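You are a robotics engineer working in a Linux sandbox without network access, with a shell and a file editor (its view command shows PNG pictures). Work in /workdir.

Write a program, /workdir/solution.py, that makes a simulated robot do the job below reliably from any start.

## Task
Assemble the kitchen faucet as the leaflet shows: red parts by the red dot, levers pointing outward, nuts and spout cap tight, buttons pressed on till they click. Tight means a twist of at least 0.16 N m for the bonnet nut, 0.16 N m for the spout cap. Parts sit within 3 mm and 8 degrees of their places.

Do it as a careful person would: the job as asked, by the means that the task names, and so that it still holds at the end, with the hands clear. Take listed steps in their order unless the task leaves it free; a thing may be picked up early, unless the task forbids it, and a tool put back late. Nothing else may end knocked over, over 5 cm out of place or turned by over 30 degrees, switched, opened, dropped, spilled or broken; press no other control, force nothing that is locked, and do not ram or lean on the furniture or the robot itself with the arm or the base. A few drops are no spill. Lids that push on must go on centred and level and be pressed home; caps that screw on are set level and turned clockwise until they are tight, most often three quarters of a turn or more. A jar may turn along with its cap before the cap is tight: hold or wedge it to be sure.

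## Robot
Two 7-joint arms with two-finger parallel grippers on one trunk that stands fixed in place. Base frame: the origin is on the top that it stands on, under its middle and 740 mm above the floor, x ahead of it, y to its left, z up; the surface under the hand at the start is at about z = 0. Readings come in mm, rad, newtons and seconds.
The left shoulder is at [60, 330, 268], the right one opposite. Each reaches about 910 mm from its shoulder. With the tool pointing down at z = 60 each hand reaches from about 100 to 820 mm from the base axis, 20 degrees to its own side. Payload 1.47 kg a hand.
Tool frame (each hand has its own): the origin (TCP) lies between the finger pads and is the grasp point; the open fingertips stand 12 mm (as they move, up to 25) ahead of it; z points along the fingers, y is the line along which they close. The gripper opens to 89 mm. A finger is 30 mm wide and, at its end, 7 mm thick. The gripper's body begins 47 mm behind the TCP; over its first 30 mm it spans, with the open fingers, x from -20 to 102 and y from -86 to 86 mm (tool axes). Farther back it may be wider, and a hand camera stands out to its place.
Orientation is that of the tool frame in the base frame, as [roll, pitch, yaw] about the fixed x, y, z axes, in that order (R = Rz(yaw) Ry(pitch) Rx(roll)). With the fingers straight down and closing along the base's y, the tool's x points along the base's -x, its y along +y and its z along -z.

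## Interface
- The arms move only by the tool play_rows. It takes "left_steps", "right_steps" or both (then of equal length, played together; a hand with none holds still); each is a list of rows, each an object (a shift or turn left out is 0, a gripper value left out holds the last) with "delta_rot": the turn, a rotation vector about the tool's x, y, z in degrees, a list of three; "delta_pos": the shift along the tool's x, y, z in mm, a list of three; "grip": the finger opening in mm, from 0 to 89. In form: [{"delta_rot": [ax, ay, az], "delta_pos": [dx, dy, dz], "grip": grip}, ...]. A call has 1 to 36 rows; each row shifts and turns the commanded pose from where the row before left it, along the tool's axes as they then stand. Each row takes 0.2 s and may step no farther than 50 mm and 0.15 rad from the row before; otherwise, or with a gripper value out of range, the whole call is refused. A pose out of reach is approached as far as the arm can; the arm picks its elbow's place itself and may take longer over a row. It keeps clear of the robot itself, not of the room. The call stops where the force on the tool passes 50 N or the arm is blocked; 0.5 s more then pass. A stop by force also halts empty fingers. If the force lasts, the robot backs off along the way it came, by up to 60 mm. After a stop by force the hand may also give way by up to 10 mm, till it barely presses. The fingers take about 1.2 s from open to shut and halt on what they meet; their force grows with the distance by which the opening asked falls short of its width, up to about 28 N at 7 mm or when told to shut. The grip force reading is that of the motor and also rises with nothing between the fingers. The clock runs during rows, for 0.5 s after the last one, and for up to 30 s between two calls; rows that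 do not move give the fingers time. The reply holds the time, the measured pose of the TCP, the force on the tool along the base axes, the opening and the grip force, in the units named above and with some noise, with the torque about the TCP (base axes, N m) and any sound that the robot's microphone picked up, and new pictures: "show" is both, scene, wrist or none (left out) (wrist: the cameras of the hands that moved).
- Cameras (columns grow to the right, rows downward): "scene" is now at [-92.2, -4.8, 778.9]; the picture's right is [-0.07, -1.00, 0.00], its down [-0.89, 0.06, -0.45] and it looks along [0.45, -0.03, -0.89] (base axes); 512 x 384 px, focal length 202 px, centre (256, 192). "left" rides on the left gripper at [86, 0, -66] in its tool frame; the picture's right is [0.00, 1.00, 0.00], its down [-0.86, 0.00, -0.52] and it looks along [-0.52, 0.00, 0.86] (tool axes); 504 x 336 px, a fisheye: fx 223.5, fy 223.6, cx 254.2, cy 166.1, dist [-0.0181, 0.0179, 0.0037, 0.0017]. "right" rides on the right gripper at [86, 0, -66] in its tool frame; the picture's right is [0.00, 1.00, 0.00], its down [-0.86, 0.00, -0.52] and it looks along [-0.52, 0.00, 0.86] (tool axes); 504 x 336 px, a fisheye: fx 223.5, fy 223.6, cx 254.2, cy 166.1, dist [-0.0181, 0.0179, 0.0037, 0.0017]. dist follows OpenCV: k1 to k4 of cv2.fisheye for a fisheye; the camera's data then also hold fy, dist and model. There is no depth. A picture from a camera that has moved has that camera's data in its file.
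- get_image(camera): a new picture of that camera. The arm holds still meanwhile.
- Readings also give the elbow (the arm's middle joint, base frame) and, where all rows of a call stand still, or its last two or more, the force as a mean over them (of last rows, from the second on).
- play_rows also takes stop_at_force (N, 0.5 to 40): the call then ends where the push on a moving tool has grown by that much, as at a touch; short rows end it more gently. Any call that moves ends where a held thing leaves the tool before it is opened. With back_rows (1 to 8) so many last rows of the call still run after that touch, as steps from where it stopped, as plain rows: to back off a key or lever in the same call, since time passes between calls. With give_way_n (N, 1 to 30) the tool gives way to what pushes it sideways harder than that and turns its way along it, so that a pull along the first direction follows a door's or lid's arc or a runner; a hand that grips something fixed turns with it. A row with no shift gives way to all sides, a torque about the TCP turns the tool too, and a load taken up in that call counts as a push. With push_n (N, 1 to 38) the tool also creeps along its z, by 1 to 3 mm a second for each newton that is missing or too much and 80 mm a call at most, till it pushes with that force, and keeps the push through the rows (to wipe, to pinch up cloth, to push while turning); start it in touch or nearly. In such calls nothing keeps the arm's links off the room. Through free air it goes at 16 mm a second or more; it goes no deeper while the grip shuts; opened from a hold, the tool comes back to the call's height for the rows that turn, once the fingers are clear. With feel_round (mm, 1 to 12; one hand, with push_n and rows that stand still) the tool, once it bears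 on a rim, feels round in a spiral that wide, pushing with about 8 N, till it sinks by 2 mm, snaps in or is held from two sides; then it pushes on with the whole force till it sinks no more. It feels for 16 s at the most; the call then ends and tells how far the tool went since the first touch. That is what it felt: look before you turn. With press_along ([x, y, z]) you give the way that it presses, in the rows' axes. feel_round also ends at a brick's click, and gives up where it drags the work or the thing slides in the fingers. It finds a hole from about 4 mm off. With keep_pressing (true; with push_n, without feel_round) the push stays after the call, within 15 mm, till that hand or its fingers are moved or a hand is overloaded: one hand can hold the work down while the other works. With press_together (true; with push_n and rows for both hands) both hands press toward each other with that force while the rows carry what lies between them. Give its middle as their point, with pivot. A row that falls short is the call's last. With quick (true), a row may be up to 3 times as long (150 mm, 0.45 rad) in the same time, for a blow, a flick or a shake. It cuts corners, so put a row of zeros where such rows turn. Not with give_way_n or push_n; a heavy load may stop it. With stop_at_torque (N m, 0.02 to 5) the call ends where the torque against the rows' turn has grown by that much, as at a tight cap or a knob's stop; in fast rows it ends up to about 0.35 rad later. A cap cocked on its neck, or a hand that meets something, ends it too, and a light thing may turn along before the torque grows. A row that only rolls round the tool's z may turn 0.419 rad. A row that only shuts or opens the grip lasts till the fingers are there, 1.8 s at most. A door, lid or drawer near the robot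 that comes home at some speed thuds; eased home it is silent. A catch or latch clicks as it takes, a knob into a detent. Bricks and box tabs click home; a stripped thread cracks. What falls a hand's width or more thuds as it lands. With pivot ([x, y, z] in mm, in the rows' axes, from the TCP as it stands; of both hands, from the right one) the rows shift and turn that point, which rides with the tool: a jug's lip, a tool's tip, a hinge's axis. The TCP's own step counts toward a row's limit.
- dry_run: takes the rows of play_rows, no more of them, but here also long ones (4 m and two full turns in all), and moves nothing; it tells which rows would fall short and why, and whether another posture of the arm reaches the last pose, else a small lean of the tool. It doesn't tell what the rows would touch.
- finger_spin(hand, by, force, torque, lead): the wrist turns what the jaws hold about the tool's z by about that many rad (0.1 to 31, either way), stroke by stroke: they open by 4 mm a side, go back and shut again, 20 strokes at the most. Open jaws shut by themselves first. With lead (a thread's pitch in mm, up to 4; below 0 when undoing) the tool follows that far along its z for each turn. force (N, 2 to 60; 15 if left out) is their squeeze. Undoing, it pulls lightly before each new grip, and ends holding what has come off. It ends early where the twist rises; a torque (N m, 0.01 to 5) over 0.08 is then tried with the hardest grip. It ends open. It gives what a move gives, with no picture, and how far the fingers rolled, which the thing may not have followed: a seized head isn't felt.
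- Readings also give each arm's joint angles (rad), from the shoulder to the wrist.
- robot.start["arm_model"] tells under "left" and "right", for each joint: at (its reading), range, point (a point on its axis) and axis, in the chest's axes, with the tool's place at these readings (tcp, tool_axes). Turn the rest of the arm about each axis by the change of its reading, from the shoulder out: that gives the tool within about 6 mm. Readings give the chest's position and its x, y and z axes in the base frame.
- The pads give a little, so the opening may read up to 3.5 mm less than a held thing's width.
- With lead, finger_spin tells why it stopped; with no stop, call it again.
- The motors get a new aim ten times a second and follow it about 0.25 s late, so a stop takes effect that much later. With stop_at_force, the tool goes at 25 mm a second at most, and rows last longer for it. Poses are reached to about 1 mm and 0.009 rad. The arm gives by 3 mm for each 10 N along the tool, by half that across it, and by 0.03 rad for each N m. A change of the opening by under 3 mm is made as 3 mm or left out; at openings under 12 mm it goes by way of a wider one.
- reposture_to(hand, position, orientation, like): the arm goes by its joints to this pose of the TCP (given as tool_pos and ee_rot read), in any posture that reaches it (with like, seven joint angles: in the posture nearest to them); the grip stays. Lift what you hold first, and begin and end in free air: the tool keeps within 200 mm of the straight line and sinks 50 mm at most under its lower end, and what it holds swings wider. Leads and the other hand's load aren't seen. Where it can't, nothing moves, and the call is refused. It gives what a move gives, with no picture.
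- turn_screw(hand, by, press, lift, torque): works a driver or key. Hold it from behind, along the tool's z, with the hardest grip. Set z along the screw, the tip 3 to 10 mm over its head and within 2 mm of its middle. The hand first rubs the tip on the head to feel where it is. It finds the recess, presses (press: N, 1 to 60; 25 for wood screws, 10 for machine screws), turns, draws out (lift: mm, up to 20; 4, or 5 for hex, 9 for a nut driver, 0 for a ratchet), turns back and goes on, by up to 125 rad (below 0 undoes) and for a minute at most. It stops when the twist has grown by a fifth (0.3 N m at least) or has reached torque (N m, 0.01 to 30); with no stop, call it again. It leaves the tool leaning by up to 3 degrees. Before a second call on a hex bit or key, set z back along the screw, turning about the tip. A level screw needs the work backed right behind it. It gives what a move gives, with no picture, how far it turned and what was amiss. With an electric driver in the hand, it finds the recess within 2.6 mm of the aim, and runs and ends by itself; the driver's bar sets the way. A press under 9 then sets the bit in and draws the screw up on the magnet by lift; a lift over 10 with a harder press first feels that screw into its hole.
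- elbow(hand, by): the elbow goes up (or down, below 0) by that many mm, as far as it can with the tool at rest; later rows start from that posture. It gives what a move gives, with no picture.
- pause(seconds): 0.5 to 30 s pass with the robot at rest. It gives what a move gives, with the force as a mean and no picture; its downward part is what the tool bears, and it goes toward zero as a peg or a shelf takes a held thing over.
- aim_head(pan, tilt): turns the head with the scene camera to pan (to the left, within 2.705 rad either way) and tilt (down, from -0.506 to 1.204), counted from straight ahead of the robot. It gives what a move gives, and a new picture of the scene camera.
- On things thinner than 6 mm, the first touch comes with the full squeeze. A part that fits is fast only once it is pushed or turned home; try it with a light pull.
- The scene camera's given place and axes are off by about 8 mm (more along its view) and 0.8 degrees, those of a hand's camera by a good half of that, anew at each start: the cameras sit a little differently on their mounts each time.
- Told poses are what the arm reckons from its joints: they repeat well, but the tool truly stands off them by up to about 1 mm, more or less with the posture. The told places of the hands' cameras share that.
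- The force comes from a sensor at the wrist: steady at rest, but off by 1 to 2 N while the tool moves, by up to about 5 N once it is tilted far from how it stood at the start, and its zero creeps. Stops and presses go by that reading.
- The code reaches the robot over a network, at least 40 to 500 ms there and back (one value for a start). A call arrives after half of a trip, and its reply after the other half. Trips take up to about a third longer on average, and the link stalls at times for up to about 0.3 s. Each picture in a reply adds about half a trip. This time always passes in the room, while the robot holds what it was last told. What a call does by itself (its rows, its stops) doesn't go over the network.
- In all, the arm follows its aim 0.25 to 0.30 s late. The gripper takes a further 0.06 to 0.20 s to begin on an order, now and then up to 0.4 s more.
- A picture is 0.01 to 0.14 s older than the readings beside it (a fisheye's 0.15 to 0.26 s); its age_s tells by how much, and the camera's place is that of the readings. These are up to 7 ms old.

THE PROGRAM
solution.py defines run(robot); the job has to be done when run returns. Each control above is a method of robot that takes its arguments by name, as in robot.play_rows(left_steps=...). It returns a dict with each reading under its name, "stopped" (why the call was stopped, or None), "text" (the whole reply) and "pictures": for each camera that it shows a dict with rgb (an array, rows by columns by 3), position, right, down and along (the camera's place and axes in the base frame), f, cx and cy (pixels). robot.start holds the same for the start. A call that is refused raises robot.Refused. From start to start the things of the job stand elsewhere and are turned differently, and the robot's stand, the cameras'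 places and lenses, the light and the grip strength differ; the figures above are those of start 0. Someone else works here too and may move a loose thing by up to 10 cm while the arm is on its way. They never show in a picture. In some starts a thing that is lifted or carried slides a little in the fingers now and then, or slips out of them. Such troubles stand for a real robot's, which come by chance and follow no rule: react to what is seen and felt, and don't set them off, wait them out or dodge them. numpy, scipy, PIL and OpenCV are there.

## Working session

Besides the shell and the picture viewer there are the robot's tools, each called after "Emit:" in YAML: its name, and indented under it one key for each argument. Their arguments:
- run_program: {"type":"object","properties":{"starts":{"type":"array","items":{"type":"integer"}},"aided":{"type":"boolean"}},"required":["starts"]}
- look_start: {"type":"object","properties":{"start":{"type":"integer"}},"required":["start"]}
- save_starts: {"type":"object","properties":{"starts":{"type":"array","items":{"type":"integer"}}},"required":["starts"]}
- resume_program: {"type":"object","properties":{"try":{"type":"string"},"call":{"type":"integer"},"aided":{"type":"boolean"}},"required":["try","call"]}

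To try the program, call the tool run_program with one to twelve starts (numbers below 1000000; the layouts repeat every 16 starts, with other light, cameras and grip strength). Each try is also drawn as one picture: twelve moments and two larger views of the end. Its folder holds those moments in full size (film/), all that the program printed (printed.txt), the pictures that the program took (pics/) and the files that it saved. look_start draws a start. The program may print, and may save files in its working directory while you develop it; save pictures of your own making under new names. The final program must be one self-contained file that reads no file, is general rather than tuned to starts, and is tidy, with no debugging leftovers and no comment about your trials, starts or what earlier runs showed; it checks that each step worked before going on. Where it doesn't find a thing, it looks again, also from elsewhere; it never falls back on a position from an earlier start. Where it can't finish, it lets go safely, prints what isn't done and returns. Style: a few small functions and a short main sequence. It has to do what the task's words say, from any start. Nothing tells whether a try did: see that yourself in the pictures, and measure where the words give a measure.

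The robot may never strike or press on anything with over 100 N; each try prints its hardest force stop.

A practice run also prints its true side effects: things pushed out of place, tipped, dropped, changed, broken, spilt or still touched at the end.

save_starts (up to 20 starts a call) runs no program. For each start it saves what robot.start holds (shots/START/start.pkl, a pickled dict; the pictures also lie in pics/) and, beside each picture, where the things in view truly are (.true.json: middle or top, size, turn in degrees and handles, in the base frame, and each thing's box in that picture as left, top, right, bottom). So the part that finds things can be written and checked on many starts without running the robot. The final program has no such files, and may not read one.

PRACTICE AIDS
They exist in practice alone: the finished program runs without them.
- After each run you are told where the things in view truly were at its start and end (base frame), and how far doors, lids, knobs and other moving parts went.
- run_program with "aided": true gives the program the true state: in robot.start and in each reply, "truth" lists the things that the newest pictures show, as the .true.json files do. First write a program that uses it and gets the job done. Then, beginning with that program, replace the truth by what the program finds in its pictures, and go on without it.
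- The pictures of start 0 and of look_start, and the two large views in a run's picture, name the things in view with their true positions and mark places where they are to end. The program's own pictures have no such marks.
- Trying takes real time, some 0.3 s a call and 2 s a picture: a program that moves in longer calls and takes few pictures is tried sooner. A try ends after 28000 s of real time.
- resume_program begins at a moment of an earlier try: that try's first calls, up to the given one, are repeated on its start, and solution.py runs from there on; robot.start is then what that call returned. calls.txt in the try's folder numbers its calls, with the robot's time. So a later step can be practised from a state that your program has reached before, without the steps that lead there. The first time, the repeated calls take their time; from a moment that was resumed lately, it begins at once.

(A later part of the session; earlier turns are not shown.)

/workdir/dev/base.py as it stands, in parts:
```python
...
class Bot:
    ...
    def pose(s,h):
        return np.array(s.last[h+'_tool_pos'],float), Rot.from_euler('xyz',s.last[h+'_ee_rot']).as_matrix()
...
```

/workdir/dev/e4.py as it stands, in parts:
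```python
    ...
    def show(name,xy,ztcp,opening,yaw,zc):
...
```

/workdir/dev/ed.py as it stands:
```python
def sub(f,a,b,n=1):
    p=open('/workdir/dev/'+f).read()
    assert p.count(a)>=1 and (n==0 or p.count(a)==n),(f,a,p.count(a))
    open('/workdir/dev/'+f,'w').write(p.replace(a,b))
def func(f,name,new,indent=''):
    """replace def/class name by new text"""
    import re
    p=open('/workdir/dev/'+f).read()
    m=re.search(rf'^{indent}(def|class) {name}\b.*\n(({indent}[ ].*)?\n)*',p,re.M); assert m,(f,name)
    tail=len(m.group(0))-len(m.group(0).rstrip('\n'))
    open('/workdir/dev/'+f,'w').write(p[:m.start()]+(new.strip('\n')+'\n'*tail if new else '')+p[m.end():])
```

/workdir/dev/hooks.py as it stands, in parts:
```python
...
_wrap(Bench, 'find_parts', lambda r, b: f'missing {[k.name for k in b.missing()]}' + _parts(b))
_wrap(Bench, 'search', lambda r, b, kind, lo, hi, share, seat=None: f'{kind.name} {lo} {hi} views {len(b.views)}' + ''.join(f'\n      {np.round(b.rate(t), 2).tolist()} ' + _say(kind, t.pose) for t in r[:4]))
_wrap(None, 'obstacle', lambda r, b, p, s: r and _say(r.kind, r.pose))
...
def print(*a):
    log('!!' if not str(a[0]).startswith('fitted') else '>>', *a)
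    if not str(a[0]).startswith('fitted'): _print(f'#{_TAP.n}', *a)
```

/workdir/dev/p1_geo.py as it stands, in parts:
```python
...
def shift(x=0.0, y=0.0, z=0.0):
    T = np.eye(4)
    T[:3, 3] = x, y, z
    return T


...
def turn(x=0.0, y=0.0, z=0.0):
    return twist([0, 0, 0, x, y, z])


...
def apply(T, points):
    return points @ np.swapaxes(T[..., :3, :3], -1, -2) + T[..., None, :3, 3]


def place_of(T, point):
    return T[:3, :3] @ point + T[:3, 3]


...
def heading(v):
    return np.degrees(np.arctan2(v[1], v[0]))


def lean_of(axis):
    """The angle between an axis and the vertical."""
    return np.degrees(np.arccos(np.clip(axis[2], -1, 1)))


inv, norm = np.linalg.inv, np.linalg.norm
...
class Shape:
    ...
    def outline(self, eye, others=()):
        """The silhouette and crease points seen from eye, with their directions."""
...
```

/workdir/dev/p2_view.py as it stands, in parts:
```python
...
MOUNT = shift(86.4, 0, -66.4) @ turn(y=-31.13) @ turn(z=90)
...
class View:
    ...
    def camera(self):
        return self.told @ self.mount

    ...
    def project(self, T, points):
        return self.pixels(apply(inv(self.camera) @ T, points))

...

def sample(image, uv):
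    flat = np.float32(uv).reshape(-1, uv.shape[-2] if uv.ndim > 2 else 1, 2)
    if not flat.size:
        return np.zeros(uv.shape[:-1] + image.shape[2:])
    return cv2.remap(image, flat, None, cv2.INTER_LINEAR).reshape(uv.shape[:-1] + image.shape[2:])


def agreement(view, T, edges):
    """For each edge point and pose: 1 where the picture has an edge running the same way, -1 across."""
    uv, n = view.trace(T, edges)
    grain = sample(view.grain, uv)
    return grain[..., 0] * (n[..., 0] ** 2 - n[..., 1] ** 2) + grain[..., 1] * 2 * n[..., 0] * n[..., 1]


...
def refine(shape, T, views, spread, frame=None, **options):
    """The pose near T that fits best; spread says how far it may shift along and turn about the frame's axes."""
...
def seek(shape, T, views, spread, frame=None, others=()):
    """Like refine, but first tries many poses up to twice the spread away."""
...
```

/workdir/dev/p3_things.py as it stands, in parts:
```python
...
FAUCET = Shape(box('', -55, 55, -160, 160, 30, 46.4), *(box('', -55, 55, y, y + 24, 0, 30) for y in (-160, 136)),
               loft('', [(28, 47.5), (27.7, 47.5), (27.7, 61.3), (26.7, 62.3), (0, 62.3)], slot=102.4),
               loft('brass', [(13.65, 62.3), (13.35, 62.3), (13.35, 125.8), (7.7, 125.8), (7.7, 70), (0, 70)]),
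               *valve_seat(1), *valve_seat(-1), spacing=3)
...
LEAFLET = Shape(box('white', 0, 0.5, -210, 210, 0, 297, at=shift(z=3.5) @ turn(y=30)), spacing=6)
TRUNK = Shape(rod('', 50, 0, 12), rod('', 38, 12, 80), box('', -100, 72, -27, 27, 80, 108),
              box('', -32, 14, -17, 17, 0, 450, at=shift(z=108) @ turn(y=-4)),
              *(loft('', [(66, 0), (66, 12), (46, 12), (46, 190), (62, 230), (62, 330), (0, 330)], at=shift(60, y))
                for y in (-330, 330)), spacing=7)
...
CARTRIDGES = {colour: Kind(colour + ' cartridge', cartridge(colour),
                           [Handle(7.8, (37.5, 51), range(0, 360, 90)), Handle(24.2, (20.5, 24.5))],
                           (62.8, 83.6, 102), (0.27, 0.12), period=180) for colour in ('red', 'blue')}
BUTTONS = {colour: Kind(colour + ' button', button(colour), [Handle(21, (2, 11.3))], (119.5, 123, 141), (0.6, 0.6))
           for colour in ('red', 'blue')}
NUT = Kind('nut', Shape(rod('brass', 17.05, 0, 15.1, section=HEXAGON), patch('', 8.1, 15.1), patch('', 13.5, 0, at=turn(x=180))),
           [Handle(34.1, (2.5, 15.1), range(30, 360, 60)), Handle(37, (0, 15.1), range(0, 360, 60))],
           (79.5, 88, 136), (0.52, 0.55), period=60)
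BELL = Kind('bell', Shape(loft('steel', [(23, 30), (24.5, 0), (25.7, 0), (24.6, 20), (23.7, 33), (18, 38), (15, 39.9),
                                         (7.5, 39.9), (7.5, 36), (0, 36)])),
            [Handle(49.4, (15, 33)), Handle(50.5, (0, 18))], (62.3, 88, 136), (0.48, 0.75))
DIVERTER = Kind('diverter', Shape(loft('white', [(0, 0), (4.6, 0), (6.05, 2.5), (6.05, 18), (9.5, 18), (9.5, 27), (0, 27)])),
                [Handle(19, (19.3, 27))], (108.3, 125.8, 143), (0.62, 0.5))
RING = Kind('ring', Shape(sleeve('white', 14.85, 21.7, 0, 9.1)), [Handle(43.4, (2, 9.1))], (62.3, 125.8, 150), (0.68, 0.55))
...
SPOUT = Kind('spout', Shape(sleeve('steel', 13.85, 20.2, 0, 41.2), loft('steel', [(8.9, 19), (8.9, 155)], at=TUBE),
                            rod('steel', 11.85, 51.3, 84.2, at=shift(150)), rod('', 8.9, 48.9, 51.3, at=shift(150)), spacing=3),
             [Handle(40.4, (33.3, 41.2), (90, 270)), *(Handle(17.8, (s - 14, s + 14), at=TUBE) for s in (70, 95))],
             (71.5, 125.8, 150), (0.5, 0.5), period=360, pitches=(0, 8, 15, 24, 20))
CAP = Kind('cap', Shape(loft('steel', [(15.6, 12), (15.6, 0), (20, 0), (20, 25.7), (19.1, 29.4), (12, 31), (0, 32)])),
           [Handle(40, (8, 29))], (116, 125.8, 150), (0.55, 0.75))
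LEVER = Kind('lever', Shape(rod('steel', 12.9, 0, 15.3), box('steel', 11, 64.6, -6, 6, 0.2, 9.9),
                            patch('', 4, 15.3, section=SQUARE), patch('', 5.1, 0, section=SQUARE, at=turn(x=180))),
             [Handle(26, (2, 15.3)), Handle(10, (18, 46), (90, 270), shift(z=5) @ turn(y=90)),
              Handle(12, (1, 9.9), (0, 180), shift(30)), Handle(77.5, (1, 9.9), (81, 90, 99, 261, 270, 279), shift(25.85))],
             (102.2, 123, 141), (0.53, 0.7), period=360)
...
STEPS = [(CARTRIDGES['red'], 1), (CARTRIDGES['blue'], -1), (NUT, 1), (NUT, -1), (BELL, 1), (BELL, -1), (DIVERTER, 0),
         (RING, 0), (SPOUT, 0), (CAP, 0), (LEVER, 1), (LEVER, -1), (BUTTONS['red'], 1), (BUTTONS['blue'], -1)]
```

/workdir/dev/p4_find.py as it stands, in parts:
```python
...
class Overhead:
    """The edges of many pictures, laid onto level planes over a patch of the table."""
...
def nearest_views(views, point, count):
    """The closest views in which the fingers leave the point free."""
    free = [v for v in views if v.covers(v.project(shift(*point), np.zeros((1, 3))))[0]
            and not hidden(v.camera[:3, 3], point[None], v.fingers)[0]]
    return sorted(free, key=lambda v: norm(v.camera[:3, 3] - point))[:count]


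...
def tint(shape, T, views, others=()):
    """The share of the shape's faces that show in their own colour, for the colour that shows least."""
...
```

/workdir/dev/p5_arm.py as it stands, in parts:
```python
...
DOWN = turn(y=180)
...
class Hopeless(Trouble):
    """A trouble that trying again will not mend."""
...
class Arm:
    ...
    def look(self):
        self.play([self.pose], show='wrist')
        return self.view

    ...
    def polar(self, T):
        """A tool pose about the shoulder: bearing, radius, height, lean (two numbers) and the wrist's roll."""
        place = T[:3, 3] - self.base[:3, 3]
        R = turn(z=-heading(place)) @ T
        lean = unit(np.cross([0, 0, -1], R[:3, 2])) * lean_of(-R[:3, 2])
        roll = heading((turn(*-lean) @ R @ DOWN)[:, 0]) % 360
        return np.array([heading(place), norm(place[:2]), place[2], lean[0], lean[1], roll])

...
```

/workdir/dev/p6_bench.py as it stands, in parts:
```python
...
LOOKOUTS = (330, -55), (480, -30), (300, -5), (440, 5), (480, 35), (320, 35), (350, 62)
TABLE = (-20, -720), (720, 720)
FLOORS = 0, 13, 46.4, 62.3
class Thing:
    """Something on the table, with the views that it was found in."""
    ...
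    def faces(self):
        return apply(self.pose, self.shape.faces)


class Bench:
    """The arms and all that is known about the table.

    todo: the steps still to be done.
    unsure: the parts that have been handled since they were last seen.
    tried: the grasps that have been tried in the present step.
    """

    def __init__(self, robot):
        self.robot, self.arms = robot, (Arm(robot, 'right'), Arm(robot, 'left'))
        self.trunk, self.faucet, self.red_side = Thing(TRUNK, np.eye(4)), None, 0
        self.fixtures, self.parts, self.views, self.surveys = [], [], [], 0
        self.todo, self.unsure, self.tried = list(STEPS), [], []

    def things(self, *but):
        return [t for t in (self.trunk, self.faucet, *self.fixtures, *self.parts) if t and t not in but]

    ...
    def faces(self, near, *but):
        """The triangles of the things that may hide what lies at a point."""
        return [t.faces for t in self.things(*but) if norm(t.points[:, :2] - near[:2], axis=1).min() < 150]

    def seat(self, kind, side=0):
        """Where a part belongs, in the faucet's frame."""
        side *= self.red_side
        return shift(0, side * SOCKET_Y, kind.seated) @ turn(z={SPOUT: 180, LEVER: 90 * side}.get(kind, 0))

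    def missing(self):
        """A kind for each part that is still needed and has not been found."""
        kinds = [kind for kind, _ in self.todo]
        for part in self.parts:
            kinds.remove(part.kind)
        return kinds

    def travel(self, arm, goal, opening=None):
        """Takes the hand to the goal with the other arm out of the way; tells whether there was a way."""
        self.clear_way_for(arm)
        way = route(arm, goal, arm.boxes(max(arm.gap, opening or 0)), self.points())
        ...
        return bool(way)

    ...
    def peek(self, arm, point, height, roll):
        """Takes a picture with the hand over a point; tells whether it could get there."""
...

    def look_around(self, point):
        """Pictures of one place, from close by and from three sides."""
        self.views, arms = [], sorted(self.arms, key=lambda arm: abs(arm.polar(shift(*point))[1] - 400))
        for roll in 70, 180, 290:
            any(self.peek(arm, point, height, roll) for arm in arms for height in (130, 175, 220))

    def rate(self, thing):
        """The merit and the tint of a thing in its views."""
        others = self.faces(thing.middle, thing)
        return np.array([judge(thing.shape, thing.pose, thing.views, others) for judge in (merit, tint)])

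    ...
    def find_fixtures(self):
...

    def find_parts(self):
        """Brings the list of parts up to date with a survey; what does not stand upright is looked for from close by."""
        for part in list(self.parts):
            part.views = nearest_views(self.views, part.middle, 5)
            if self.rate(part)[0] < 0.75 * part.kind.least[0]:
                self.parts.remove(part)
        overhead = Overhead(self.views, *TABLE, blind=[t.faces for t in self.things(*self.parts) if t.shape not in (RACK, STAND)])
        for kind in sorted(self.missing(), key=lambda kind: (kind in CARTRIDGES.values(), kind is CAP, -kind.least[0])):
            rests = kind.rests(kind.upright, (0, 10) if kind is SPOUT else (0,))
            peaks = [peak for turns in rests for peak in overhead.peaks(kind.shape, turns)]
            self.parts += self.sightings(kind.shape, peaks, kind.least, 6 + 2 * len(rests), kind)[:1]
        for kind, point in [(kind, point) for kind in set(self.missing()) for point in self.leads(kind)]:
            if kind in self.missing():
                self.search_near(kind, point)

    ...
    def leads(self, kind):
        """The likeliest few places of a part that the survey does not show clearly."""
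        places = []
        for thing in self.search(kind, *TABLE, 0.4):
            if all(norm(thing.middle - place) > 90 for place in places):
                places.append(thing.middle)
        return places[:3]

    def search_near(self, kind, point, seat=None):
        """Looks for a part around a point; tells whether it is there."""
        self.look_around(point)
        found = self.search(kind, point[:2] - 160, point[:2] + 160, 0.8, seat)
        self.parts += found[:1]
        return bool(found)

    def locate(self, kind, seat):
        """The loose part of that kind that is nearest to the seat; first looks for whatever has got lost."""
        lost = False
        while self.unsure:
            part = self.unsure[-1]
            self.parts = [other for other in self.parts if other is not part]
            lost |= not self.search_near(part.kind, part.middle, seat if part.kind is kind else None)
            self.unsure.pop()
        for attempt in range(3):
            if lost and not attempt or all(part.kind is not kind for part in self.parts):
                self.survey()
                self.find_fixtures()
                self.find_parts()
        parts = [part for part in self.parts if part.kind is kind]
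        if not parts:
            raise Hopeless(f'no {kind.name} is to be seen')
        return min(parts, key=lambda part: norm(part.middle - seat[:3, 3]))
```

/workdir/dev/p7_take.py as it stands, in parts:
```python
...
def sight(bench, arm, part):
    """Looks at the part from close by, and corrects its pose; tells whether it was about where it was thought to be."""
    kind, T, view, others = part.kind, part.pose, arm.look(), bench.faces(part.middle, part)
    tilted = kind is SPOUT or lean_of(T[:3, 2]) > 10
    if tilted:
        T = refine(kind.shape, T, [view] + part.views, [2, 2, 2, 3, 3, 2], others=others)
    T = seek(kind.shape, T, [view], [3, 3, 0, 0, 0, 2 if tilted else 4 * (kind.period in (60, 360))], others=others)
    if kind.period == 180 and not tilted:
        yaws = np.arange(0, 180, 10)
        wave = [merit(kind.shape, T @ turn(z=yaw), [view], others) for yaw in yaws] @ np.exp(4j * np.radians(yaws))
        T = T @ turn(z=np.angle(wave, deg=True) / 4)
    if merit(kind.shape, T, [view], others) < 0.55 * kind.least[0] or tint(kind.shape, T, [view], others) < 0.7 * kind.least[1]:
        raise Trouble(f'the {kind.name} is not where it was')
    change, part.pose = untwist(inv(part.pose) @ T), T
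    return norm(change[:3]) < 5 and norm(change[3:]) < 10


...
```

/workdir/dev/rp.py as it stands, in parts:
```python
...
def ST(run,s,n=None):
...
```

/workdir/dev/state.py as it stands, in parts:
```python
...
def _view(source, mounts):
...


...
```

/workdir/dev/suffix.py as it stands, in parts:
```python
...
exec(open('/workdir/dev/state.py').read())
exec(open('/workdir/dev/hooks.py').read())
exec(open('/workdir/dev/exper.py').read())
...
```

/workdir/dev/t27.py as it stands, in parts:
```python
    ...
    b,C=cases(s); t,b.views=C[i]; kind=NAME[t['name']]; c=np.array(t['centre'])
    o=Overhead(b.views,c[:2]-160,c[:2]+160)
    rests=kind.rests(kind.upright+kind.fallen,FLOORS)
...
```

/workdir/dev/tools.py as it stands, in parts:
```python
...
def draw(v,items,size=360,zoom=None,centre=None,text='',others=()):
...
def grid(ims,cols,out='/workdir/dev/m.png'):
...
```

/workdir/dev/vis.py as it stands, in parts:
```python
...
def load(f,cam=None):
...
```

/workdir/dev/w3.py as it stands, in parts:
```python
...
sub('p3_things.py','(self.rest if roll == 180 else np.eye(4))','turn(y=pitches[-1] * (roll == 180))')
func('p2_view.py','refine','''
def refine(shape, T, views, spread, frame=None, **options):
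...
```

```bash
cd /workdir/runs; for d in 020_start0 021_start* 022_start[2459]; do echo "== $d"; grep -v "^fitted" $d/printed.txt | cut -c1-150 | head -12; done
```

```text
== 020_start0
the fingers have no proper hold on the red cartridge
the fingers have no proper hold on the blue cartridge
the fingers have no proper hold on the blue cartridge
the fingers have no proper hold on the blue cartridge
cpu 186 mem 562 calls 367
== 021_start0
no way to bring the lever to its seat
cpu 126 mem 338 calls 685
== 021_start1
no way to take the lever
cpu 115 mem 342 calls 551
== 021_start3
cpu 248 mem 322 calls 597
== 021_start6
the cap has slipped out
cpu 127 mem 335 calls 645
== 022_start2
no way to take the cap
no way to take the cap
no way to take the cap
cpu 1536 mem 337 calls 482
== 022_start4
cpu 86 mem 320 calls 523
== 022_start5
the blue cartridge has slipped out
the bell has slipped out
the lever has slipped out
cpu 152 mem 343 calls 597
== 022_start9
the nut has slipped out
the left arm did not get there: stopped in row 6 (left hand): the held thing left the tool; the commanded pose is now the measured one
the cap is not where it was
cpu 445 mem 346 calls 540
```

```bash
cd /workdir/dev; python3 - <<'E'
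from ed import *
func('p4_find.py','merit','''
def marks(shape, T, views, others=()):
    """How well each point on the outline of shape at T shows in the views: 1 at best, about 0 by chance."""
    return np.concatenate([[]] + [agreement(v, T, v.outline(shape, T, others)).ravel() for v in views])


def merit(shape, T, views, others=()):
    points = marks(shape, T, views, others)
    return points.sum() / (len(points) + 10)
''')
func('p6_bench.py','sightings','''
    def fitted(self, shape, T, kind):
        """Things of that shape, fitted to the views from the pose T on. One that lies may also lie the other way round."""
        middle = place_of(T, shape.middle)
        views, others = nearest_views(self.views, middle, 5), self.faces(middle)
        if kind is SPOUT:
            poses = [refine(shape, T, views, [3, 3, 3, 6, 6, 4], others=others)]
        elif T[2, 3] < 1 and lean_of(T[:3, 2]) < 1:
            poses = [refine(shape, T, views, [3, 3, 0, 0, 0, 3], others=others)]
        else:
            yaws = (0, 180) if abs(T[2, 2]) < 0.9 else (0,)
            poses = [shift(*middle) @ turn(z=yaw) @ shift(*-middle) @ T for yaw in yaws]
            poses = [seek(shape, T, views, [2, 2, 1.5, 4, 4, 6], others=others) for T in poses]
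        return [Thing(shape, T, kind, views) for T in poses]

    def evidence(self, thing):
        points = marks(thing.shape, thing.pose, thing.views, self.faces(thing.middle, thing))
        return (points - 0.2).sum() * (1.07 if lean_of(thing.pose[:3, 2]) < 5 else 1) / max(len(thing.views), 3)

    def sightings(self, shape, peaks, least, tries, kind=None, seat=None):
        """The things of that shape that the views bear out at some of the peaks, the best first."""
        taken, bearers, found, checked = cKDTree(self.points(*self.fixtures)), cKDTree(self.points()), [], []
        for _, T in sorted(peaks, key=lambda peak: -peak[0]):
            points, middle = apply(T, shape.points[::5]), place_of(T, shape.middle)
            foot = points[:, 2].min()
            borne = foot < 5 or bearers.query(points[points[:, 2] < foot + 5])[0].min() < 7
            free = np.mean(taken.query(points[points[:, 2] > foot + 5])[0] < 4) < 0.2
            seated = seat is not None and norm(T[:2, 3] - seat[:2, 3]) < 4 and foot > seat[2, 3] - 1
            if (borne and free or seated) and sum(norm(middle[:2] - c[:2]) < 20 for c in checked) < 8:
                found += [thing for thing in self.fitted(shape, T, kind) if all(self.rate(thing) > least)]
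                checked.append(middle)
                if len(checked) == tries:
                    break
        return sorted(found, key=self.evidence, reverse=True)
''','    ')
func('p6_bench.py','search','''
    def search(self, kind, groups, low, high, share, seat=None):
        """The sightings of a part in a patch of the table, however it lies; share is how clearly it has to show."""
        rests = kind.rests(kind.upright + kind.fallen, FLOORS) + kind.rests([np.eye(4)], np.arange(kind.seated, kind.gate, 10))
        found = []
        for views in groups:
            overhead = Overhead(views, low, high, blind=[t.faces for t in self.things() if t.shape in (TRUNK, LEAFLET)])
            peaks = [peak for turns in rests for peak in overhead.peaks(kind.shape, turns, 15)]
            found += self.sightings(kind.shape, peaks, np.multiply(kind.least, share), 24, kind, seat)
        return sorted(found, key=self.evidence, reverse=True)
''','    ')
E
cat > t23.py <<'E'
"""local search on the recorded drops"""
from rp import *
from rp import _view
NAME={'spout cap':CAP,'swivel spout':SPOUT,'cold button':BUTTONS['blue'],'hot button':BUTTONS['red'],'lever handle':LEVER,'bonnet nut':NUT,'bell cover':BELL,'hot cartridge':CARTRIDGES['red'],'cold cartridge':CARTRIDGES['blue'],'spray diverter':DIVERTER,'bearing ring':RING}
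def cases(s):
    b=ST(22,s); b.faucet.shape=FAUCET; b.parts=[]
    near=pickle.load(open(b.folder+'/near.pkl','rb'))
    return b,[(t,[_view(g,b.M) for g in got]) for t,got in near if got]

if __name__=='__main__':
  for s in map(int,sys.argv[1:]):
    b,C=cases(s); out=[]; SURVEY=b.views
    for t,views in C:
        kind=NAME[t['name']]; c=np.array(t['centre']); t0=time.time()
        top=sorted(nearest_views(SURVEY,c,9),key=lambda v:norm(v.camera[:2,3]-c[:2]))[:1]; b.views=top+views
        F=b.search(kind,[top,b.views],c[:2]-160,c[:2]+160,0.5)
        twins=[np.array(u['centre']) for u,_ in C if u['name']==t['name']]
        own=[f for f in F if norm(f.middle-c)<(45 if kind is SPOUT else 15)]; false=[f for f in F if all(norm(f.middle-w)>(45 if kind is SPOUT else 15) for w in twins)]
        d=lambda f:f'[{b.evidence(f):.0f} {b.rate(f)[0]:.2f} {b.rate(f)[1]:.2f} L{lean_of(f.pose[:3,2]):.0f}/{heading(f.pose[:3,2]):.0f} d{norm(f.middle-c):.0f}]'
        uniq=[]
        for f in own:
            if all(norm(f.pose[:3,2]-u.pose[:3,2])>0.2 for u in uniq): uniq.append(f)
        print(s,t['name'],t['tilt'],f'{time.time()-t0:.0f}s',kind.least,' '.join(map(d,uniq[:3])),'FALSE',' '.join(d(f)+min(C,key=lambda u:norm(u[0]['centre']-f.middle))[0]['name'][-6:]+f'{min(norm(u[0]["centre"]-f.middle) for u in C):.0f}' for f in false[:1]),flush=True)
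        out.append((t,own[0].pose if own else None))
    pickle.dump(out,open(f'fallen{s}.pkl','wb'))
E
(timeout 570 python3 t23.py 1600 > o1.txt 2>&1 &  timeout 570 python3 t23.py 1607 > o2.txt 2>&1; wait); cat o1.txt o2.txt
```

```text
1600 spout cap 90 34s (0.55, 0.75) [13 0.29 0.95 L100/177 d7] FALSE [35 0.40 1.00 L95/-55 d67]ut cap67
1600 swivel spout 90 28s (0.5, 0.5) [71 0.47 1.00 L90/-146 d1] [15 0.25 0.99 L103/82 d5] FALSE 
1600 cold button 180 22s (0.6, 0.6) [74 0.88 1.00 L179/127 d1] [58 0.83 1.00 L0/0 d1] [44 0.72 1.00 L36/-97 d5] FALSE 
Traceback (most recent call last):
  File "/workdir/dev/t23.py", line 16, in <module>
    F=b.search(kind,[top,b.views],c[:2]-160,c[:2]+160,0.5)
  File "<string>", line 195, in search
  File "<string>", line 137, in sightings
  File "<string>", line 120, in fitted
  File "<string>", line 158, in seek
  File "<string>", line 108, in agreement
  File "<string>", line 99, in sample
ValueError: cannot reshape array of size 0 into shape (0,2)
Traceback (most recent call last):
  File "/workdir/dev/t23.py", line 16, in <module>
    F=b.search(kind,[top,b.views],c[:2]-160,c[:2]+160,0.5)
  File "<string>", line 195, in search
  File "<string>", line 137, in sightings
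  File "<string>", line 120, in fitted
  File "<string>", line 158, in seek
  File "<string>", line 108, in agreement
  File "<string>", line 99, in sample
ValueError: cannot reshape array of size 0 into shape (0,2)
```

```bash
cd /workdir/dev; python3 - <<'E'
from ed import *
func('p2_view.py','sample','''
def sample(image, uv):
    if not uv.size:
        return np.zeros(uv.shape[:-1] + image.shape[2:])
    flat = np.float32(uv).reshape(-1, uv.shape[-2] if uv.ndim > 2 else 1, 2)
    return cv2.remap(image, flat, None, cv2.INTER_LINEAR).reshape(uv.shape[:-1] + image.shape[2:])
''')
sub('p6_bench.py','''        if kind is SPOUT:
            poses = [refine''','''        if not views:
            return []
        if kind is SPOUT:
            poses = [refine''')
E
cat > t34.py <<'E'
from t23 import *
b,C=cases(1600); t,views=C[0]; c=np.array(t['centre']); print(t); kind=CAP
top=sorted(nearest_views(b.views,c,9),key=lambda v:norm(v.camera[:2,3]-c[:2]))[:1]; b.views=top+views
F=b.search(kind,[top,b.views],c[:2]-160,c[:2]+160,0.5)
own=[f for f in F if norm(f.middle-c)<15]
ims=[]
for f in F[0],own[0]:
    for v in b.views: ims.append(draw(v,[(f.shape,f.pose)],size=280,zoom=3*norm(v.camera[:3,3]-c)/250,text=str(f.middle.round())))
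for v in b.views: ims.append(draw(v,[],size=280,zoom=3*norm(v.camera[:3,3]-c)/250,centre=v.project(np.eye(4),c[None])[0]))
grid(ims,len(b.views))
E
python3 t34.py
```

```text
{'name': 'spout cap', 'centre': [395.0, -411.0, 20.0], 'size': [40.0, 40.0, 32.0], 'yaw': -15.0, 'tilt': 90, 'foot_top_z': [-6.0, 46.0]}
```

View /workdir/dev/m.png

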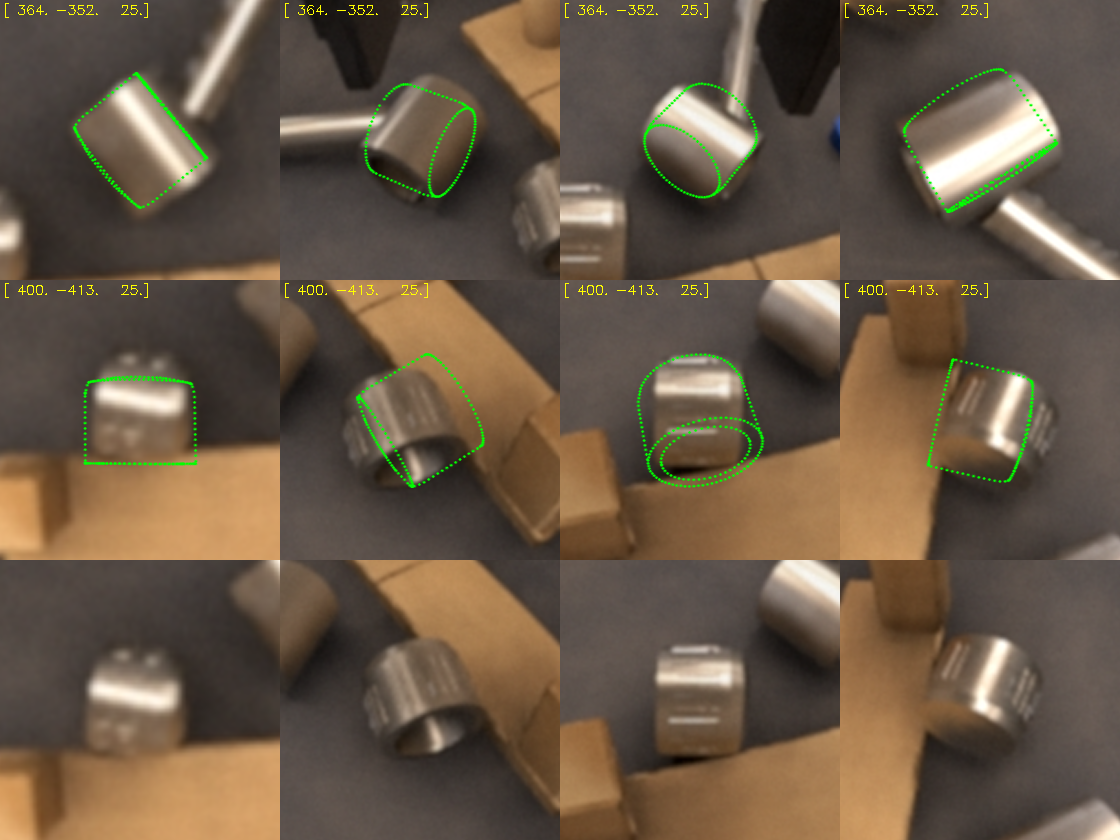

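```bash
cd /workdir/dev; cp fallen1600.pkl known1600.pkl; cp fallen1607.pkl known1607.pkl; python3 - <<'E'
from ed import *
sub('p6_bench.py',"yaws = (0, 180) if abs(T[2, 2]) < 0.9 else (0,)","yaws = range(0, 360, 90 if abs(T[2, 2]) < 0.9 else 360)")
sub('p6_bench.py',"for c in checked) < 8:","for c in checked) < 5:")
sub('p6_bench.py',"share), 24, kind","share), 16, kind")
sub('t23.py',"t0=time.time()\n","t0=time.time()\n        b.parts=[Thing(NAME[u['name']].shape,T,NAME[u['name']]) for u,T in pickle.load(open(f'known{s}.pkl','rb')) if T is not None and u['centre']!=t['centre']]\n")
E
(timeout 1500 python3 t23.py 1600 > o1.txt 2>&1 &  timeout 1500 python3 t23.py 1607 > o2.txt 2>&1; wait); cat o1.txt o2.txt
```

```text
1600 spout cap 90 36s (0.55, 0.75) [15 0.29 0.94 L95/-95 d3] [12 0.28 0.92 L99/81 d3] FALSE [8 0.29 1.00 L102/55 d114] spout46
1600 swivel spout 90 25s (0.5, 0.5) [71 0.47 1.00 L90/-146 d1] [15 0.25 0.99 L103/82 d5] FALSE 
1600 cold button 180 19s (0.6, 0.6) [74 0.87 1.00 L179/11 d1] [58 0.83 1.00 L0/0 d1] [43 0.71 1.00 L37/16 d5] FALSE 
1600 lever handle 0 45s (0.53, 0.7) [111 0.74 1.00 L0/0 d1] [104 0.70 1.00 L177/105 d3] [70 0.57 1.00 L34/25 d3] FALSE [61 0.53 1.00 L88/0 d113]handle92
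1600 hot button 85 25s (0.6, 0.6) [46 0.65 1.00 L86/-113 d1] [45 0.60 1.00 L100/67 d2] [37 0.53 0.86 L176/46 d4] FALSE 
1600 lever handle 90 53s (0.53, 0.7) [79 0.59 1.00 L89/36 d1] [62 0.51 1.00 L90/-139 d2] [56 0.47 1.00 L176/-28 d3] FALSE [31 0.35 1.00 L96/-144 d26]handle26
1600 bonnet nut 0 34s (0.52, 0.55) [109 0.82 1.00 L0/0 d0] [60 0.55 0.99 L178/139 d0] [38 0.43 0.86 L40/15 d9] FALSE [15 0.33 0.61 L44/-124 d181]et nut27
1600 bell cover 92 50s (0.48, 0.75) [70 0.55 0.97 L88/23 d2] [21 0.32 0.98 L72/115 d4] [20 0.32 0.98 L81/-61 d6] FALSE [44 0.36 0.56 L101/180 d78]tridge49
1600 bonnet nut 0 30s (0.52, 0.55) [114 0.83 1.00 L0/0 d1] [58 0.54 1.00 L178/-53 d0] [36 0.41 0.96 L39/56 d10] FALSE [24 0.35 0.39 L77/-0 d159]g ring90
1600 hot cartridge 82 18s (0.27, 0.12)  FALSE [11 0.32 0.07 L179/171 d135] cover114
1600 spray diverter 78 15s (0.62, 0.5) [48 0.63 0.85 L77/87 d1] [21 0.40 0.75 L47/88 d5] [21 0.35 0.74 L176/-97 d6] FALSE 
1600 bell cover 0 57s (0.48, 0.75) [80 0.64 1.00 L0/0 d0] FALSE [52 0.39 0.39 L82/-180 d89] cover89
1600 bearing ring 0 44s (0.68, 0.55) [150 0.94 0.80 L0/0 d1] [142 0.94 0.81 L179/47 d1] [74 0.59 0.65 L34/27 d11] FALSE 
1607 hot button 85 23s (0.6, 0.6) [54 0.68 1.00 L82/103 d2] [48 0.76 0.99 L98/-75 d2] [41 0.67 0.93 L45/-111 d2] FALSE 
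1607 swivel spout 90 26s (0.5, 0.5) [56 0.42 0.97 L90/134 d20] [44 0.40 1.00 L80/5 d41] [34 0.34 1.00 L78/135 d12] FALSE [31 0.36 1.00 L77/5 d45]ut cap41
1607 lever handle 175 42s (0.53, 0.7) [110 0.74 1.00 L174/-5 d2] [109 0.73 1.00 L0/0 d1] [63 0.53 1.00 L35/60 d6] FALSE [64 0.59 0.83 L85/-21 d99] spout23
1607 spout cap 90 35s (0.55, 0.75) [38 0.47 0.97 L93/-13 d8] [34 0.47 1.00 L91/163 d2] [27 0.36 0.99 L179/112 d5] FALSE [44 0.57 1.00 L91/180 d107]tridge90
1607 cold cartridge 74 16s (0.27, 0.12) [65 0.51 0.69 L75/140 d1] FALSE 
1607 cold button 0 24s (0.6, 0.6) [60 0.86 1.00 L0/0 d1] [54 0.69 1.00 L177/148 d1] [42 0.69 1.00 L37/177 d3] FALSE 
1607 lever handle 0 52s (0.53, 0.7) [119 0.78 1.00 L0/0 d1] [107 0.73 1.00 L175/-132 d4] [62 0.53 1.00 L35/88 d4] FALSE [40 0.39 1.00 L72/7 d163]tridge95
1607 spray diverter 180 17s (0.62, 0.5) [87 0.82 0.75 L180/-91 d1] [27 0.45 0.56 L44/-173 d9] [20 0.40 0.67 L0/0 d3] FALSE [29 0.43 0.66 L172/-134 d116]handle29
1607 bonnet nut 0 33s (0.52, 0.55) [108 0.84 1.00 L0/0 d1] [61 0.57 1.00 L179/-105 d1] [41 0.44 0.91 L41/-81 d7] FALSE [22 0.33 0.74 L38/-32 d102]et nut22
1607 bell cover 0 39s (0.48, 0.75) [83 0.66 1.00 L0/0 d1] [13 0.27 0.99 L80/-171 d9] [13 0.29 0.99 L75/173 d10] FALSE [36 0.39 1.00 L88/-91 d112] cover112
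1607 bonnet nut 180 27s (0.52, 0.55) [98 0.76 0.93 L178/95 d1] [78 0.62 0.96 L0/0 d1] [46 0.46 0.93 L40/-93 d8] FALSE [14 0.29 0.76 L41/-142 d109]et nut23
1607 bearing ring 0 42s (0.68, 0.55) [148 0.92 0.77 L0/0 d1] [140 0.92 0.79 L178/123 d1] [77 0.60 0.66 L39/-47 d10] FALSE 
1607 hot cartridge 74 32s (0.27, 0.12) [62 0.49 0.80 L74/101 d1] [12 0.26 0.68 L99/104 d3] [10 0.25 0.44 L46/101 d10] FALSE [-5 0.18 0.08 L39/93 d20]tridge20
```

```bash
cd /workdir/dev; cat > t34.py <<'E'
from t23 import *
ims=[]
for s,i in (1600,0),(1600,9),(1607,3):
    b,C=cases(s); t,views=C[i]; c=np.array(t['centre']); print(t); kind=NAME[t['name']]
    b.parts=[Thing(NAME[u['name']].shape,T,NAME[u['name']]) for u,T in pickle.load(open(f'known{s}.pkl','rb')) if T is not None and u['centre']!=t['centre']]
    top=sorted(nearest_views(b.views,c,9),key=lambda v:norm(v.camera[:2,3]-c[:2]))[:1]; b.views=top+views
    F=b.search(kind,[top,b.views],c[:2]-160,c[:2]+160,0.5)
    own=[f for f in F if norm(f.middle-c)<15]
    for v in (b.views*2)[:4]: ims.append(draw(v,[(f.shape,f.pose) for f in own[:1]],size=280,zoom=3*norm(v.camera[:3,3]-c)/250,centre=v.project(np.eye(4),c[None])[0]))
grid(ims,4)
E
python3 t34.py
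```

```text
{'name': 'spout cap', 'centre': [395.0, -411.0, 20.0], 'size': [40.0, 40.0, 32.0], 'yaw': -15.0, 'tilt': 90, 'foot_top_z': [-6.0, 46.0]}
{'name': 'hot cartridge', 'centre': [457.0, 152.0, 13.0], 'size': [24.0, 24.0, 60.0], 'yaw': 121.0, 'tilt': 82, 'foot_top_z': [-8.0, 34.0]}
{'name': 'spout cap', 'centre': [369.0, -334.0, 20.0], 'size': [40.0, 40.0, 32.0], 'yaw': 74.0, 'tilt': 90, 'foot_top_z': [-8.0, 48.0]}
```

View /workdir/dev/m.png

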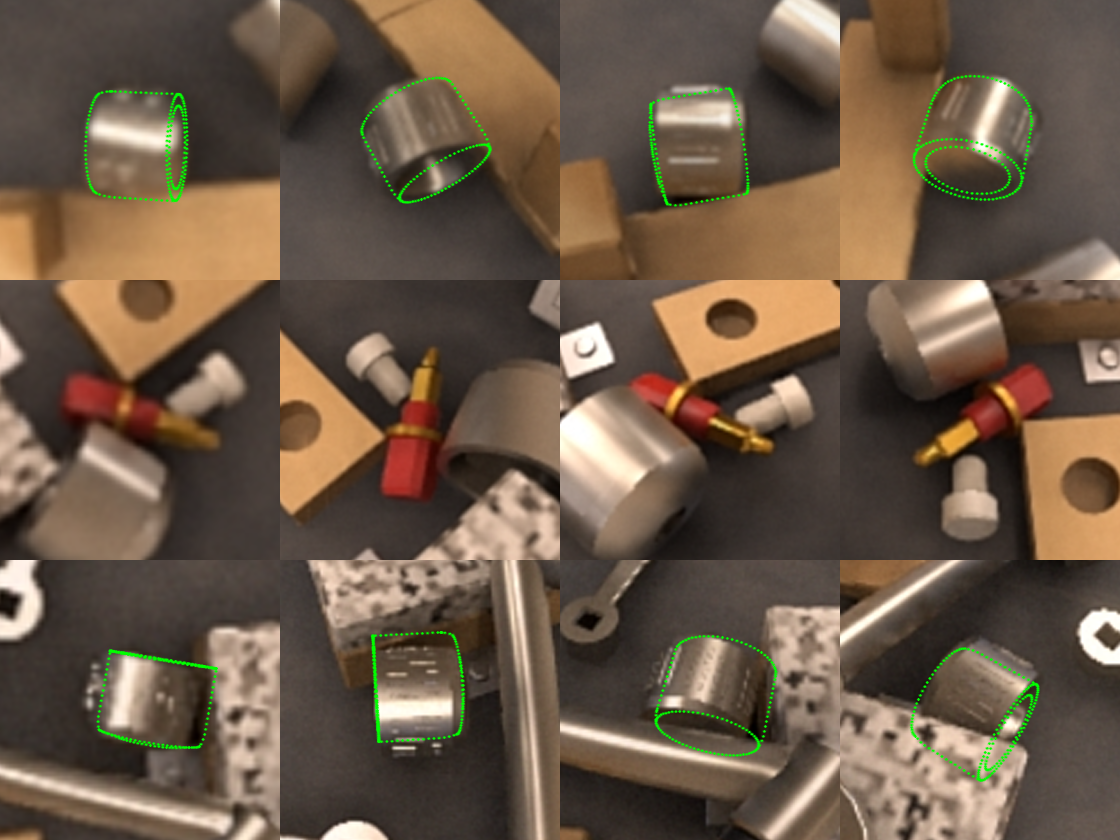

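```bash
cd /workdir/dev; python3 - <<'E'
from ed import *
func('p6_bench.py','fitted','','    ')
func('p6_bench.py','evidence','','    ')
func('p6_bench.py','sightings','''
    def evidence(self, thing):
        """How much in its views speaks for a thing; one that stands upright is a little more likely."""
        points = marks(thing.shape, thing.pose, thing.views, self.faces(thing.middle, thing))
        return (points - 0.2).sum() * (1.07 if lean_of(thing.pose[:3, 2]) < 5 else 1) / max(len(thing.views), 3)

    def matched(self, thing):
        """The pose near its present one in which a thing fits its views best; if it lies, also turned by quarters."""
        shape, T, middle, views = thing.shape, thing.pose, thing.middle, thing.views
        others = self.faces(middle, thing)
        if thing.kind is SPOUT:
            return refine(shape, T, views, [3, 3, 3, 6, 6, 4], others=others)
        if T[2, 3] < 1 and lean_of(T[:3, 2]) < 1:
            return refine(shape, T, views, [3, 3, 0, 0, 0, 3], others=others)
        poses = [shift(*middle) @ turn(z=yaw) @ shift(*-middle) @ T for yaw in range(0, 360, 90 if abs(T[2, 2]) < 0.9 else 360)]
        poses = [seek(shape, T, views, [2, 2, 1.5, 4, 4, 6], others=others) for T in poses]
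        return max(poses, key=lambda T: (marks(shape, T, views, others) - 0.2).sum())

    def sightings(self, shape, peaks, least, tries, kind=None, seat=None):
        """The things of that shape that the views bear out at some of the peaks, the best first."""
        taken, bearers, checked = cKDTree(self.points(*self.fixtures)), cKDTree(self.points()), []
        for _, T in sorted(peaks, key=lambda peak: -peak[0]):
            points, middle = apply(T, shape.points[::5]), place_of(T, shape.middle)
            foot = points[:, 2].min()
            borne = foot < 5 or bearers.query(points[points[:, 2] < foot + 5])[0].min() < 7
            free = np.mean(taken.query(points[points[:, 2] > foot + 5])[0] < 4) < 0.2
            seated = seat is not None and norm(T[:2, 3] - seat[:2, 3]) < 4 and foot > seat[2, 3] - 1
            if (borne and free or seated) and sum(norm(middle[:2] - t.middle[:2]) < 20 for t in checked) < 6:
                thing = Thing(shape, T, kind, nearest_views(self.views, middle, 5))
                if tint(shape, T, thing.views[:3]) > 0.6 * least[1]:
                    thing.pose = self.matched(thing)
                    checked.append(thing)
            if len(checked) == tries:
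                break
        return sorted((thing for thing in checked if all(self.rate(thing) > least)), key=self.evidence, reverse=True)
''','    ')
func('p6_bench.py','search','''
    def search(self, kind, groups, low, high, seat=None):
        """Even faint sightings of a part in a patch of the table, however it lies; each group of views is searched."""
        rests = kind.rests(kind.upright + kind.fallen, FLOORS) + kind.rests([np.eye(4)], np.arange(kind.seated, kind.gate, 10))
        found = []
        for views in groups:
            overhead = Overhead(views, low, high, blind=[t.faces for t in self.things() if t.shape in (TRUNK, LEAFLET)])
            peaks = [peak for turns in rests for peak in overhead.peaks(kind.shape, turns, 15)]
            found += self.sightings(kind.shape, peaks, np.multiply(kind.least, (0.45, 0.8)), 18, kind, seat)
        return sorted(found, key=self.evidence, reverse=True)
''','    ')
sub('p6_bench.py',"self.search(kind, *TABLE, 0.4)","self.search(kind, [self.views], *TABLE)")
func('p6_bench.py','search_near','''
    def search_near(self, kind, point, seat=None):
        """Looks for a part around a point; tells whether it clearly is there."""
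        self.look_around(point)
        found = self.search(kind, [self.views[:1], self.views], point[:2] - 160, point[:2] + 160, seat)[:1]
        clear = bool(found) and self.rate(found[0])[0] > 0.8 * kind.least[0]
        (self.parts if clear else self.hints).extend(found)
        return clear
''','    ')
func('p6_bench.py','locate','''
    def locate(self, kind, seat):
        """The loose part of that kind that is nearest to the seat; first looks for whatever has got lost."""
        def of_kind(things):
            return [thing for thing in things if thing.kind is kind]

        self.hints, lost = [], False
        while self.unsure:
            part = self.unsure[-1]
            self.parts = [other for other in self.parts if other is not part]
            lost |= not self.search_near(part.kind, part.middle, seat if part.kind is kind else None)
            self.unsure.pop()
        for attempt in range(3):
            if lost and not attempt or not of_kind(self.parts):
                self.survey()
                self.find_fixtures()
                self.find_parts()
            if not of_kind(self.parts):
                self.parts += sorted(of_kind(self.hints), key=self.evidence)[-1:]
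        if not of_kind(self.parts):
            raise Hopeless(f'no {kind.name} is to be seen')
        return min(of_kind(self.parts), key=lambda part: norm(part.middle - seat[:3, 3]))
''','    ')
func('p6_bench.py','survey','''
    def overlook(self, arm, bearing, radius, height, yaw=0):
        """Takes a picture straight down from a place given about the shoulder; tells whether the hand got there."""
        eye = arm.base @ turn(z=bearing) @ shift(radius, 0, height) @ turn(z=180 + yaw)
        there = self.travel(arm, eye @ turn(y=20) @ DOWN @ shift(*-MOUNT[:3, 3]), opening=89)
        if there:
            self.views.append(arm.look())
        return there

    def survey(self):
        """Pictures of the whole table, from other places each time."""
        self.views, aside = [], (0, -1, 1)[self.surveys % 3]
        self.surveys += 1
        for arm, (radius, bearing) in product(self.arms, LOOKOUTS):
            self.overlook(arm, -arm.outward * (bearing + 12 * aside), radius, 350, 35 * aside)
''','    ')
func('p6_bench.py','look_around','''
    def look_around(self, point):
        """Pictures of one place from close by: from above and from three sides."""
        self.views, spot = [], shift(*point)
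        arms = sorted(self.arms, key=lambda arm: abs(arm.polar(spot)[1] - 400))
        any(self.overlook(arm, arm.polar(spot)[0], np.clip(arm.polar(spot)[1], 260, 560), 290) for arm in arms)
        for roll in 70, 180, 290:
            any(self.peek(arm, point, height, roll) for arm in arms for height in (130, 175, 220))
''','    ')
sub('p6_bench.py',"self.todo, self.unsure, self.tried = list(STEPS), [], []","self.todo, self.unsure, self.hints, self.tried = list(STEPS), [], [], []")
sub('p6_bench.py',"""    tried: the grasps""","""    hints: faint sightings of parts that are missing.
    tried: the grasps""")
sub('p7_take.py','''        T = refine(kind.shape, T, [view] + part.views, [2, 2, 2, 3, 3, 2], others=others)
''','''        part.views = [view] + part.views[:4]
        T = bench.matched(part)
''')
sub('t23.py',"c[:2]+160,0.5)","c[:2]+160)")
sub('hooks.py',"lambda r, b, kind, lo, hi, share, seat=None","lambda r, b, kind, groups, lo, hi, seat=None")
sub('hooks.py',"{np.round(b.rate(t), 2).tolist()} '","{b.evidence(t):.0f} {np.round(b.rate(t), 2).tolist()} '")
E
(timeout 1500 python3 t23.py 1600 > o1.txt 2>&1 &  timeout 1500 python3 t23.py 1607 > o2.txt 2>&1; wait); cat o1.txt o2.txt
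```

```text
1600 spout cap 90 40s (0.55, 0.75) [45 0.50 0.96 L91/76 d1] [20 0.32 0.93 L94/-97 d3] [12 0.27 0.96 L0/0 d4] FALSE [14 0.35 1.00 L102/55 d111] spout49
1600 swivel spout 90 26s (0.5, 0.5) [71 0.47 1.00 L90/-146 d1] [15 0.25 0.99 L103/82 d5] [14 0.25 0.99 L91/82 d5] FALSE 
1600 cold button 180 5s (0.6, 0.6) [74 0.87 1.00 L178/30 d1] [58 0.83 1.00 L0/0 d1] [45 0.72 1.00 L37/-2 d5] FALSE 
1600 lever handle 0 51s (0.53, 0.7) [111 0.74 1.00 L0/0 d1] [105 0.71 1.00 L178/84 d2] [64 0.54 1.00 L35/27 d4] FALSE [57 0.51 1.00 L88/0 d112]handle92
1600 hot button 85 12s (0.6, 0.6) [46 0.65 1.00 L86/-111 d1] [45 0.60 1.00 L102/68 d2] [37 0.54 0.88 L179/-104 d3] FALSE 
1600 lever handle 90 53s (0.53, 0.7) [81 0.60 1.00 L89/36 d1] [61 0.51 1.00 L90/-139 d2] [54 0.46 1.00 L0/0 d3] FALSE [34 0.37 1.00 L98/-144 d26]handle26
1600 bonnet nut 0 29s (0.52, 0.55) [109 0.82 1.00 L0/0 d0] [60 0.55 1.00 L179/149 d0] [37 0.42 0.88 L39/11 d9] FALSE [18 0.35 0.59 L50/-117 d181]et nut25
1600 bell cover 92 52s (0.48, 0.75) [61 0.55 0.98 L85/25 d2] FALSE [39 0.48 0.96 L110/-0 d177]handle122
1600 bonnet nut 0 34s (0.52, 0.55) [114 0.83 1.00 L0/0 d1] [59 0.55 1.00 L179/5 d1] [37 0.41 0.92 L43/-66 d9] FALSE [37 0.41 0.46 L77/1 d156]g ring96
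1600 hot cartridge 82 39s (0.27, 0.12) [33 0.38 0.87 L83/36 d1] [14 0.27 0.80 L95/37 d2] FALSE [14 0.30 0.18 L10/-33 d148] cover126
1600 spray diverter 78 21s (0.62, 0.5) [48 0.62 0.85 L75/86 d1] [23 0.36 0.69 L171/-85 d11] [21 0.40 0.74 L45/85 d5] FALSE [7 0.31 0.91 L44/80 d126] cover96
1600 bell cover 0 63s (0.48, 0.75) [81 0.47 1.00 L175/98 d7] [80 0.64 1.00 L0/0 d0] [20 0.34 0.98 L78/-133 d11] FALSE [34 0.43 0.80 L100/-0 d89]verter35
1600 bearing ring 0 27s (0.68, 0.55) [150 0.94 0.80 L0/0 d1] [142 0.94 0.82 L179/34 d1] [75 0.60 0.66 L33/32 d11] FALSE 
1607 hot button 85 11s (0.6, 0.6) [54 0.68 1.00 L83/103 d2] [46 0.73 1.00 L102/-73 d2] [41 0.67 0.93 L45/-111 d2] FALSE 
1607 swivel spout 90 27s (0.5, 0.5) [56 0.42 0.97 L90/134 d20] [44 0.40 1.00 L80/5 d41] [34 0.34 1.00 L78/135 d12] FALSE [31 0.36 1.00 L77/5 d45]ut cap41
1607 lever handle 175 49s (0.53, 0.7) [109 0.73 1.00 L174/-37 d2] [109 0.73 1.00 L0/0 d1] [67 0.55 1.00 L34/63 d5] FALSE [68 0.72 1.00 L95/161 d100] spout21
1607 spout cap 90 38s (0.55, 0.75) [39 0.51 1.00 L90/-16 d1] [27 0.35 0.98 L179/-73 d5] [26 0.37 1.00 L0/0 d4] FALSE [32 0.90 0.88 L89/-0 d93]ut cap93
1607 cold cartridge 74 22s (0.27, 0.12) [65 0.51 0.69 L75/139 d1] [26 0.33 0.67 L94/142 d2] [14 0.26 0.35 L51/137 d10] FALSE 
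1607 cold button 0 11s (0.6, 0.6) [60 0.86 1.00 L0/0 d1] [54 0.69 1.00 L178/-170 d1] [43 0.69 1.00 L36/167 d3] FALSE [12 0.33 0.65 L44/-37 d119]tridge22
1607 lever handle 0 52s (0.53, 0.7) [119 0.78 1.00 L0/0 d1] [110 0.74 1.00 L176/164 d3] [63 0.52 1.00 L36/89 d4] FALSE [35 0.38 1.00 L115/178 d150]verter100
1607 spray diverter 180 19s (0.62, 0.5) [87 0.82 0.76 L179/112 d1] [27 0.45 0.57 L43/177 d8] [20 0.40 0.67 L0/0 d3] FALSE [27 0.43 0.66 L173/-123 d116]handle29
1607 bonnet nut 0 42s (0.52, 0.55) [108 0.84 1.00 L0/0 d1] [63 0.57 1.00 L178/-48 d1] [38 0.42 0.92 L44/161 d9] FALSE [21 0.33 0.73 L37/-29 d103]et nut22
1607 bell cover 0 42s (0.48, 0.75) [83 0.66 1.00 L0/0 d1] [13 0.27 0.99 L79/-170 d10] [11 0.27 1.00 L71/-11 d9] FALSE [28 0.35 0.92 L88/-90 d132] cover132
1607 bonnet nut 180 39s (0.52, 0.55) [98 0.76 0.93 L178/85 d1] [78 0.62 0.96 L0/0 d1] [50 0.49 0.94 L36/-42 d7] FALSE [18 0.31 0.75 L45/-139 d109]et nut21
1607 bearing ring 0 24s (0.68, 0.55) [148 0.92 0.77 L0/0 d1] [139 0.92 0.78 L180/124 d1] [73 0.58 0.66 L41/-50 d11] FALSE 
1607 hot cartridge 74 32s (0.27, 0.12) [61 0.49 0.82 L75/101 d1] [23 0.31 0.71 L95/102 d2] [13 0.26 0.57 L50/100 d11] FALSE [-11 0.15 0.12 L0/0 d26]tridge26
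```

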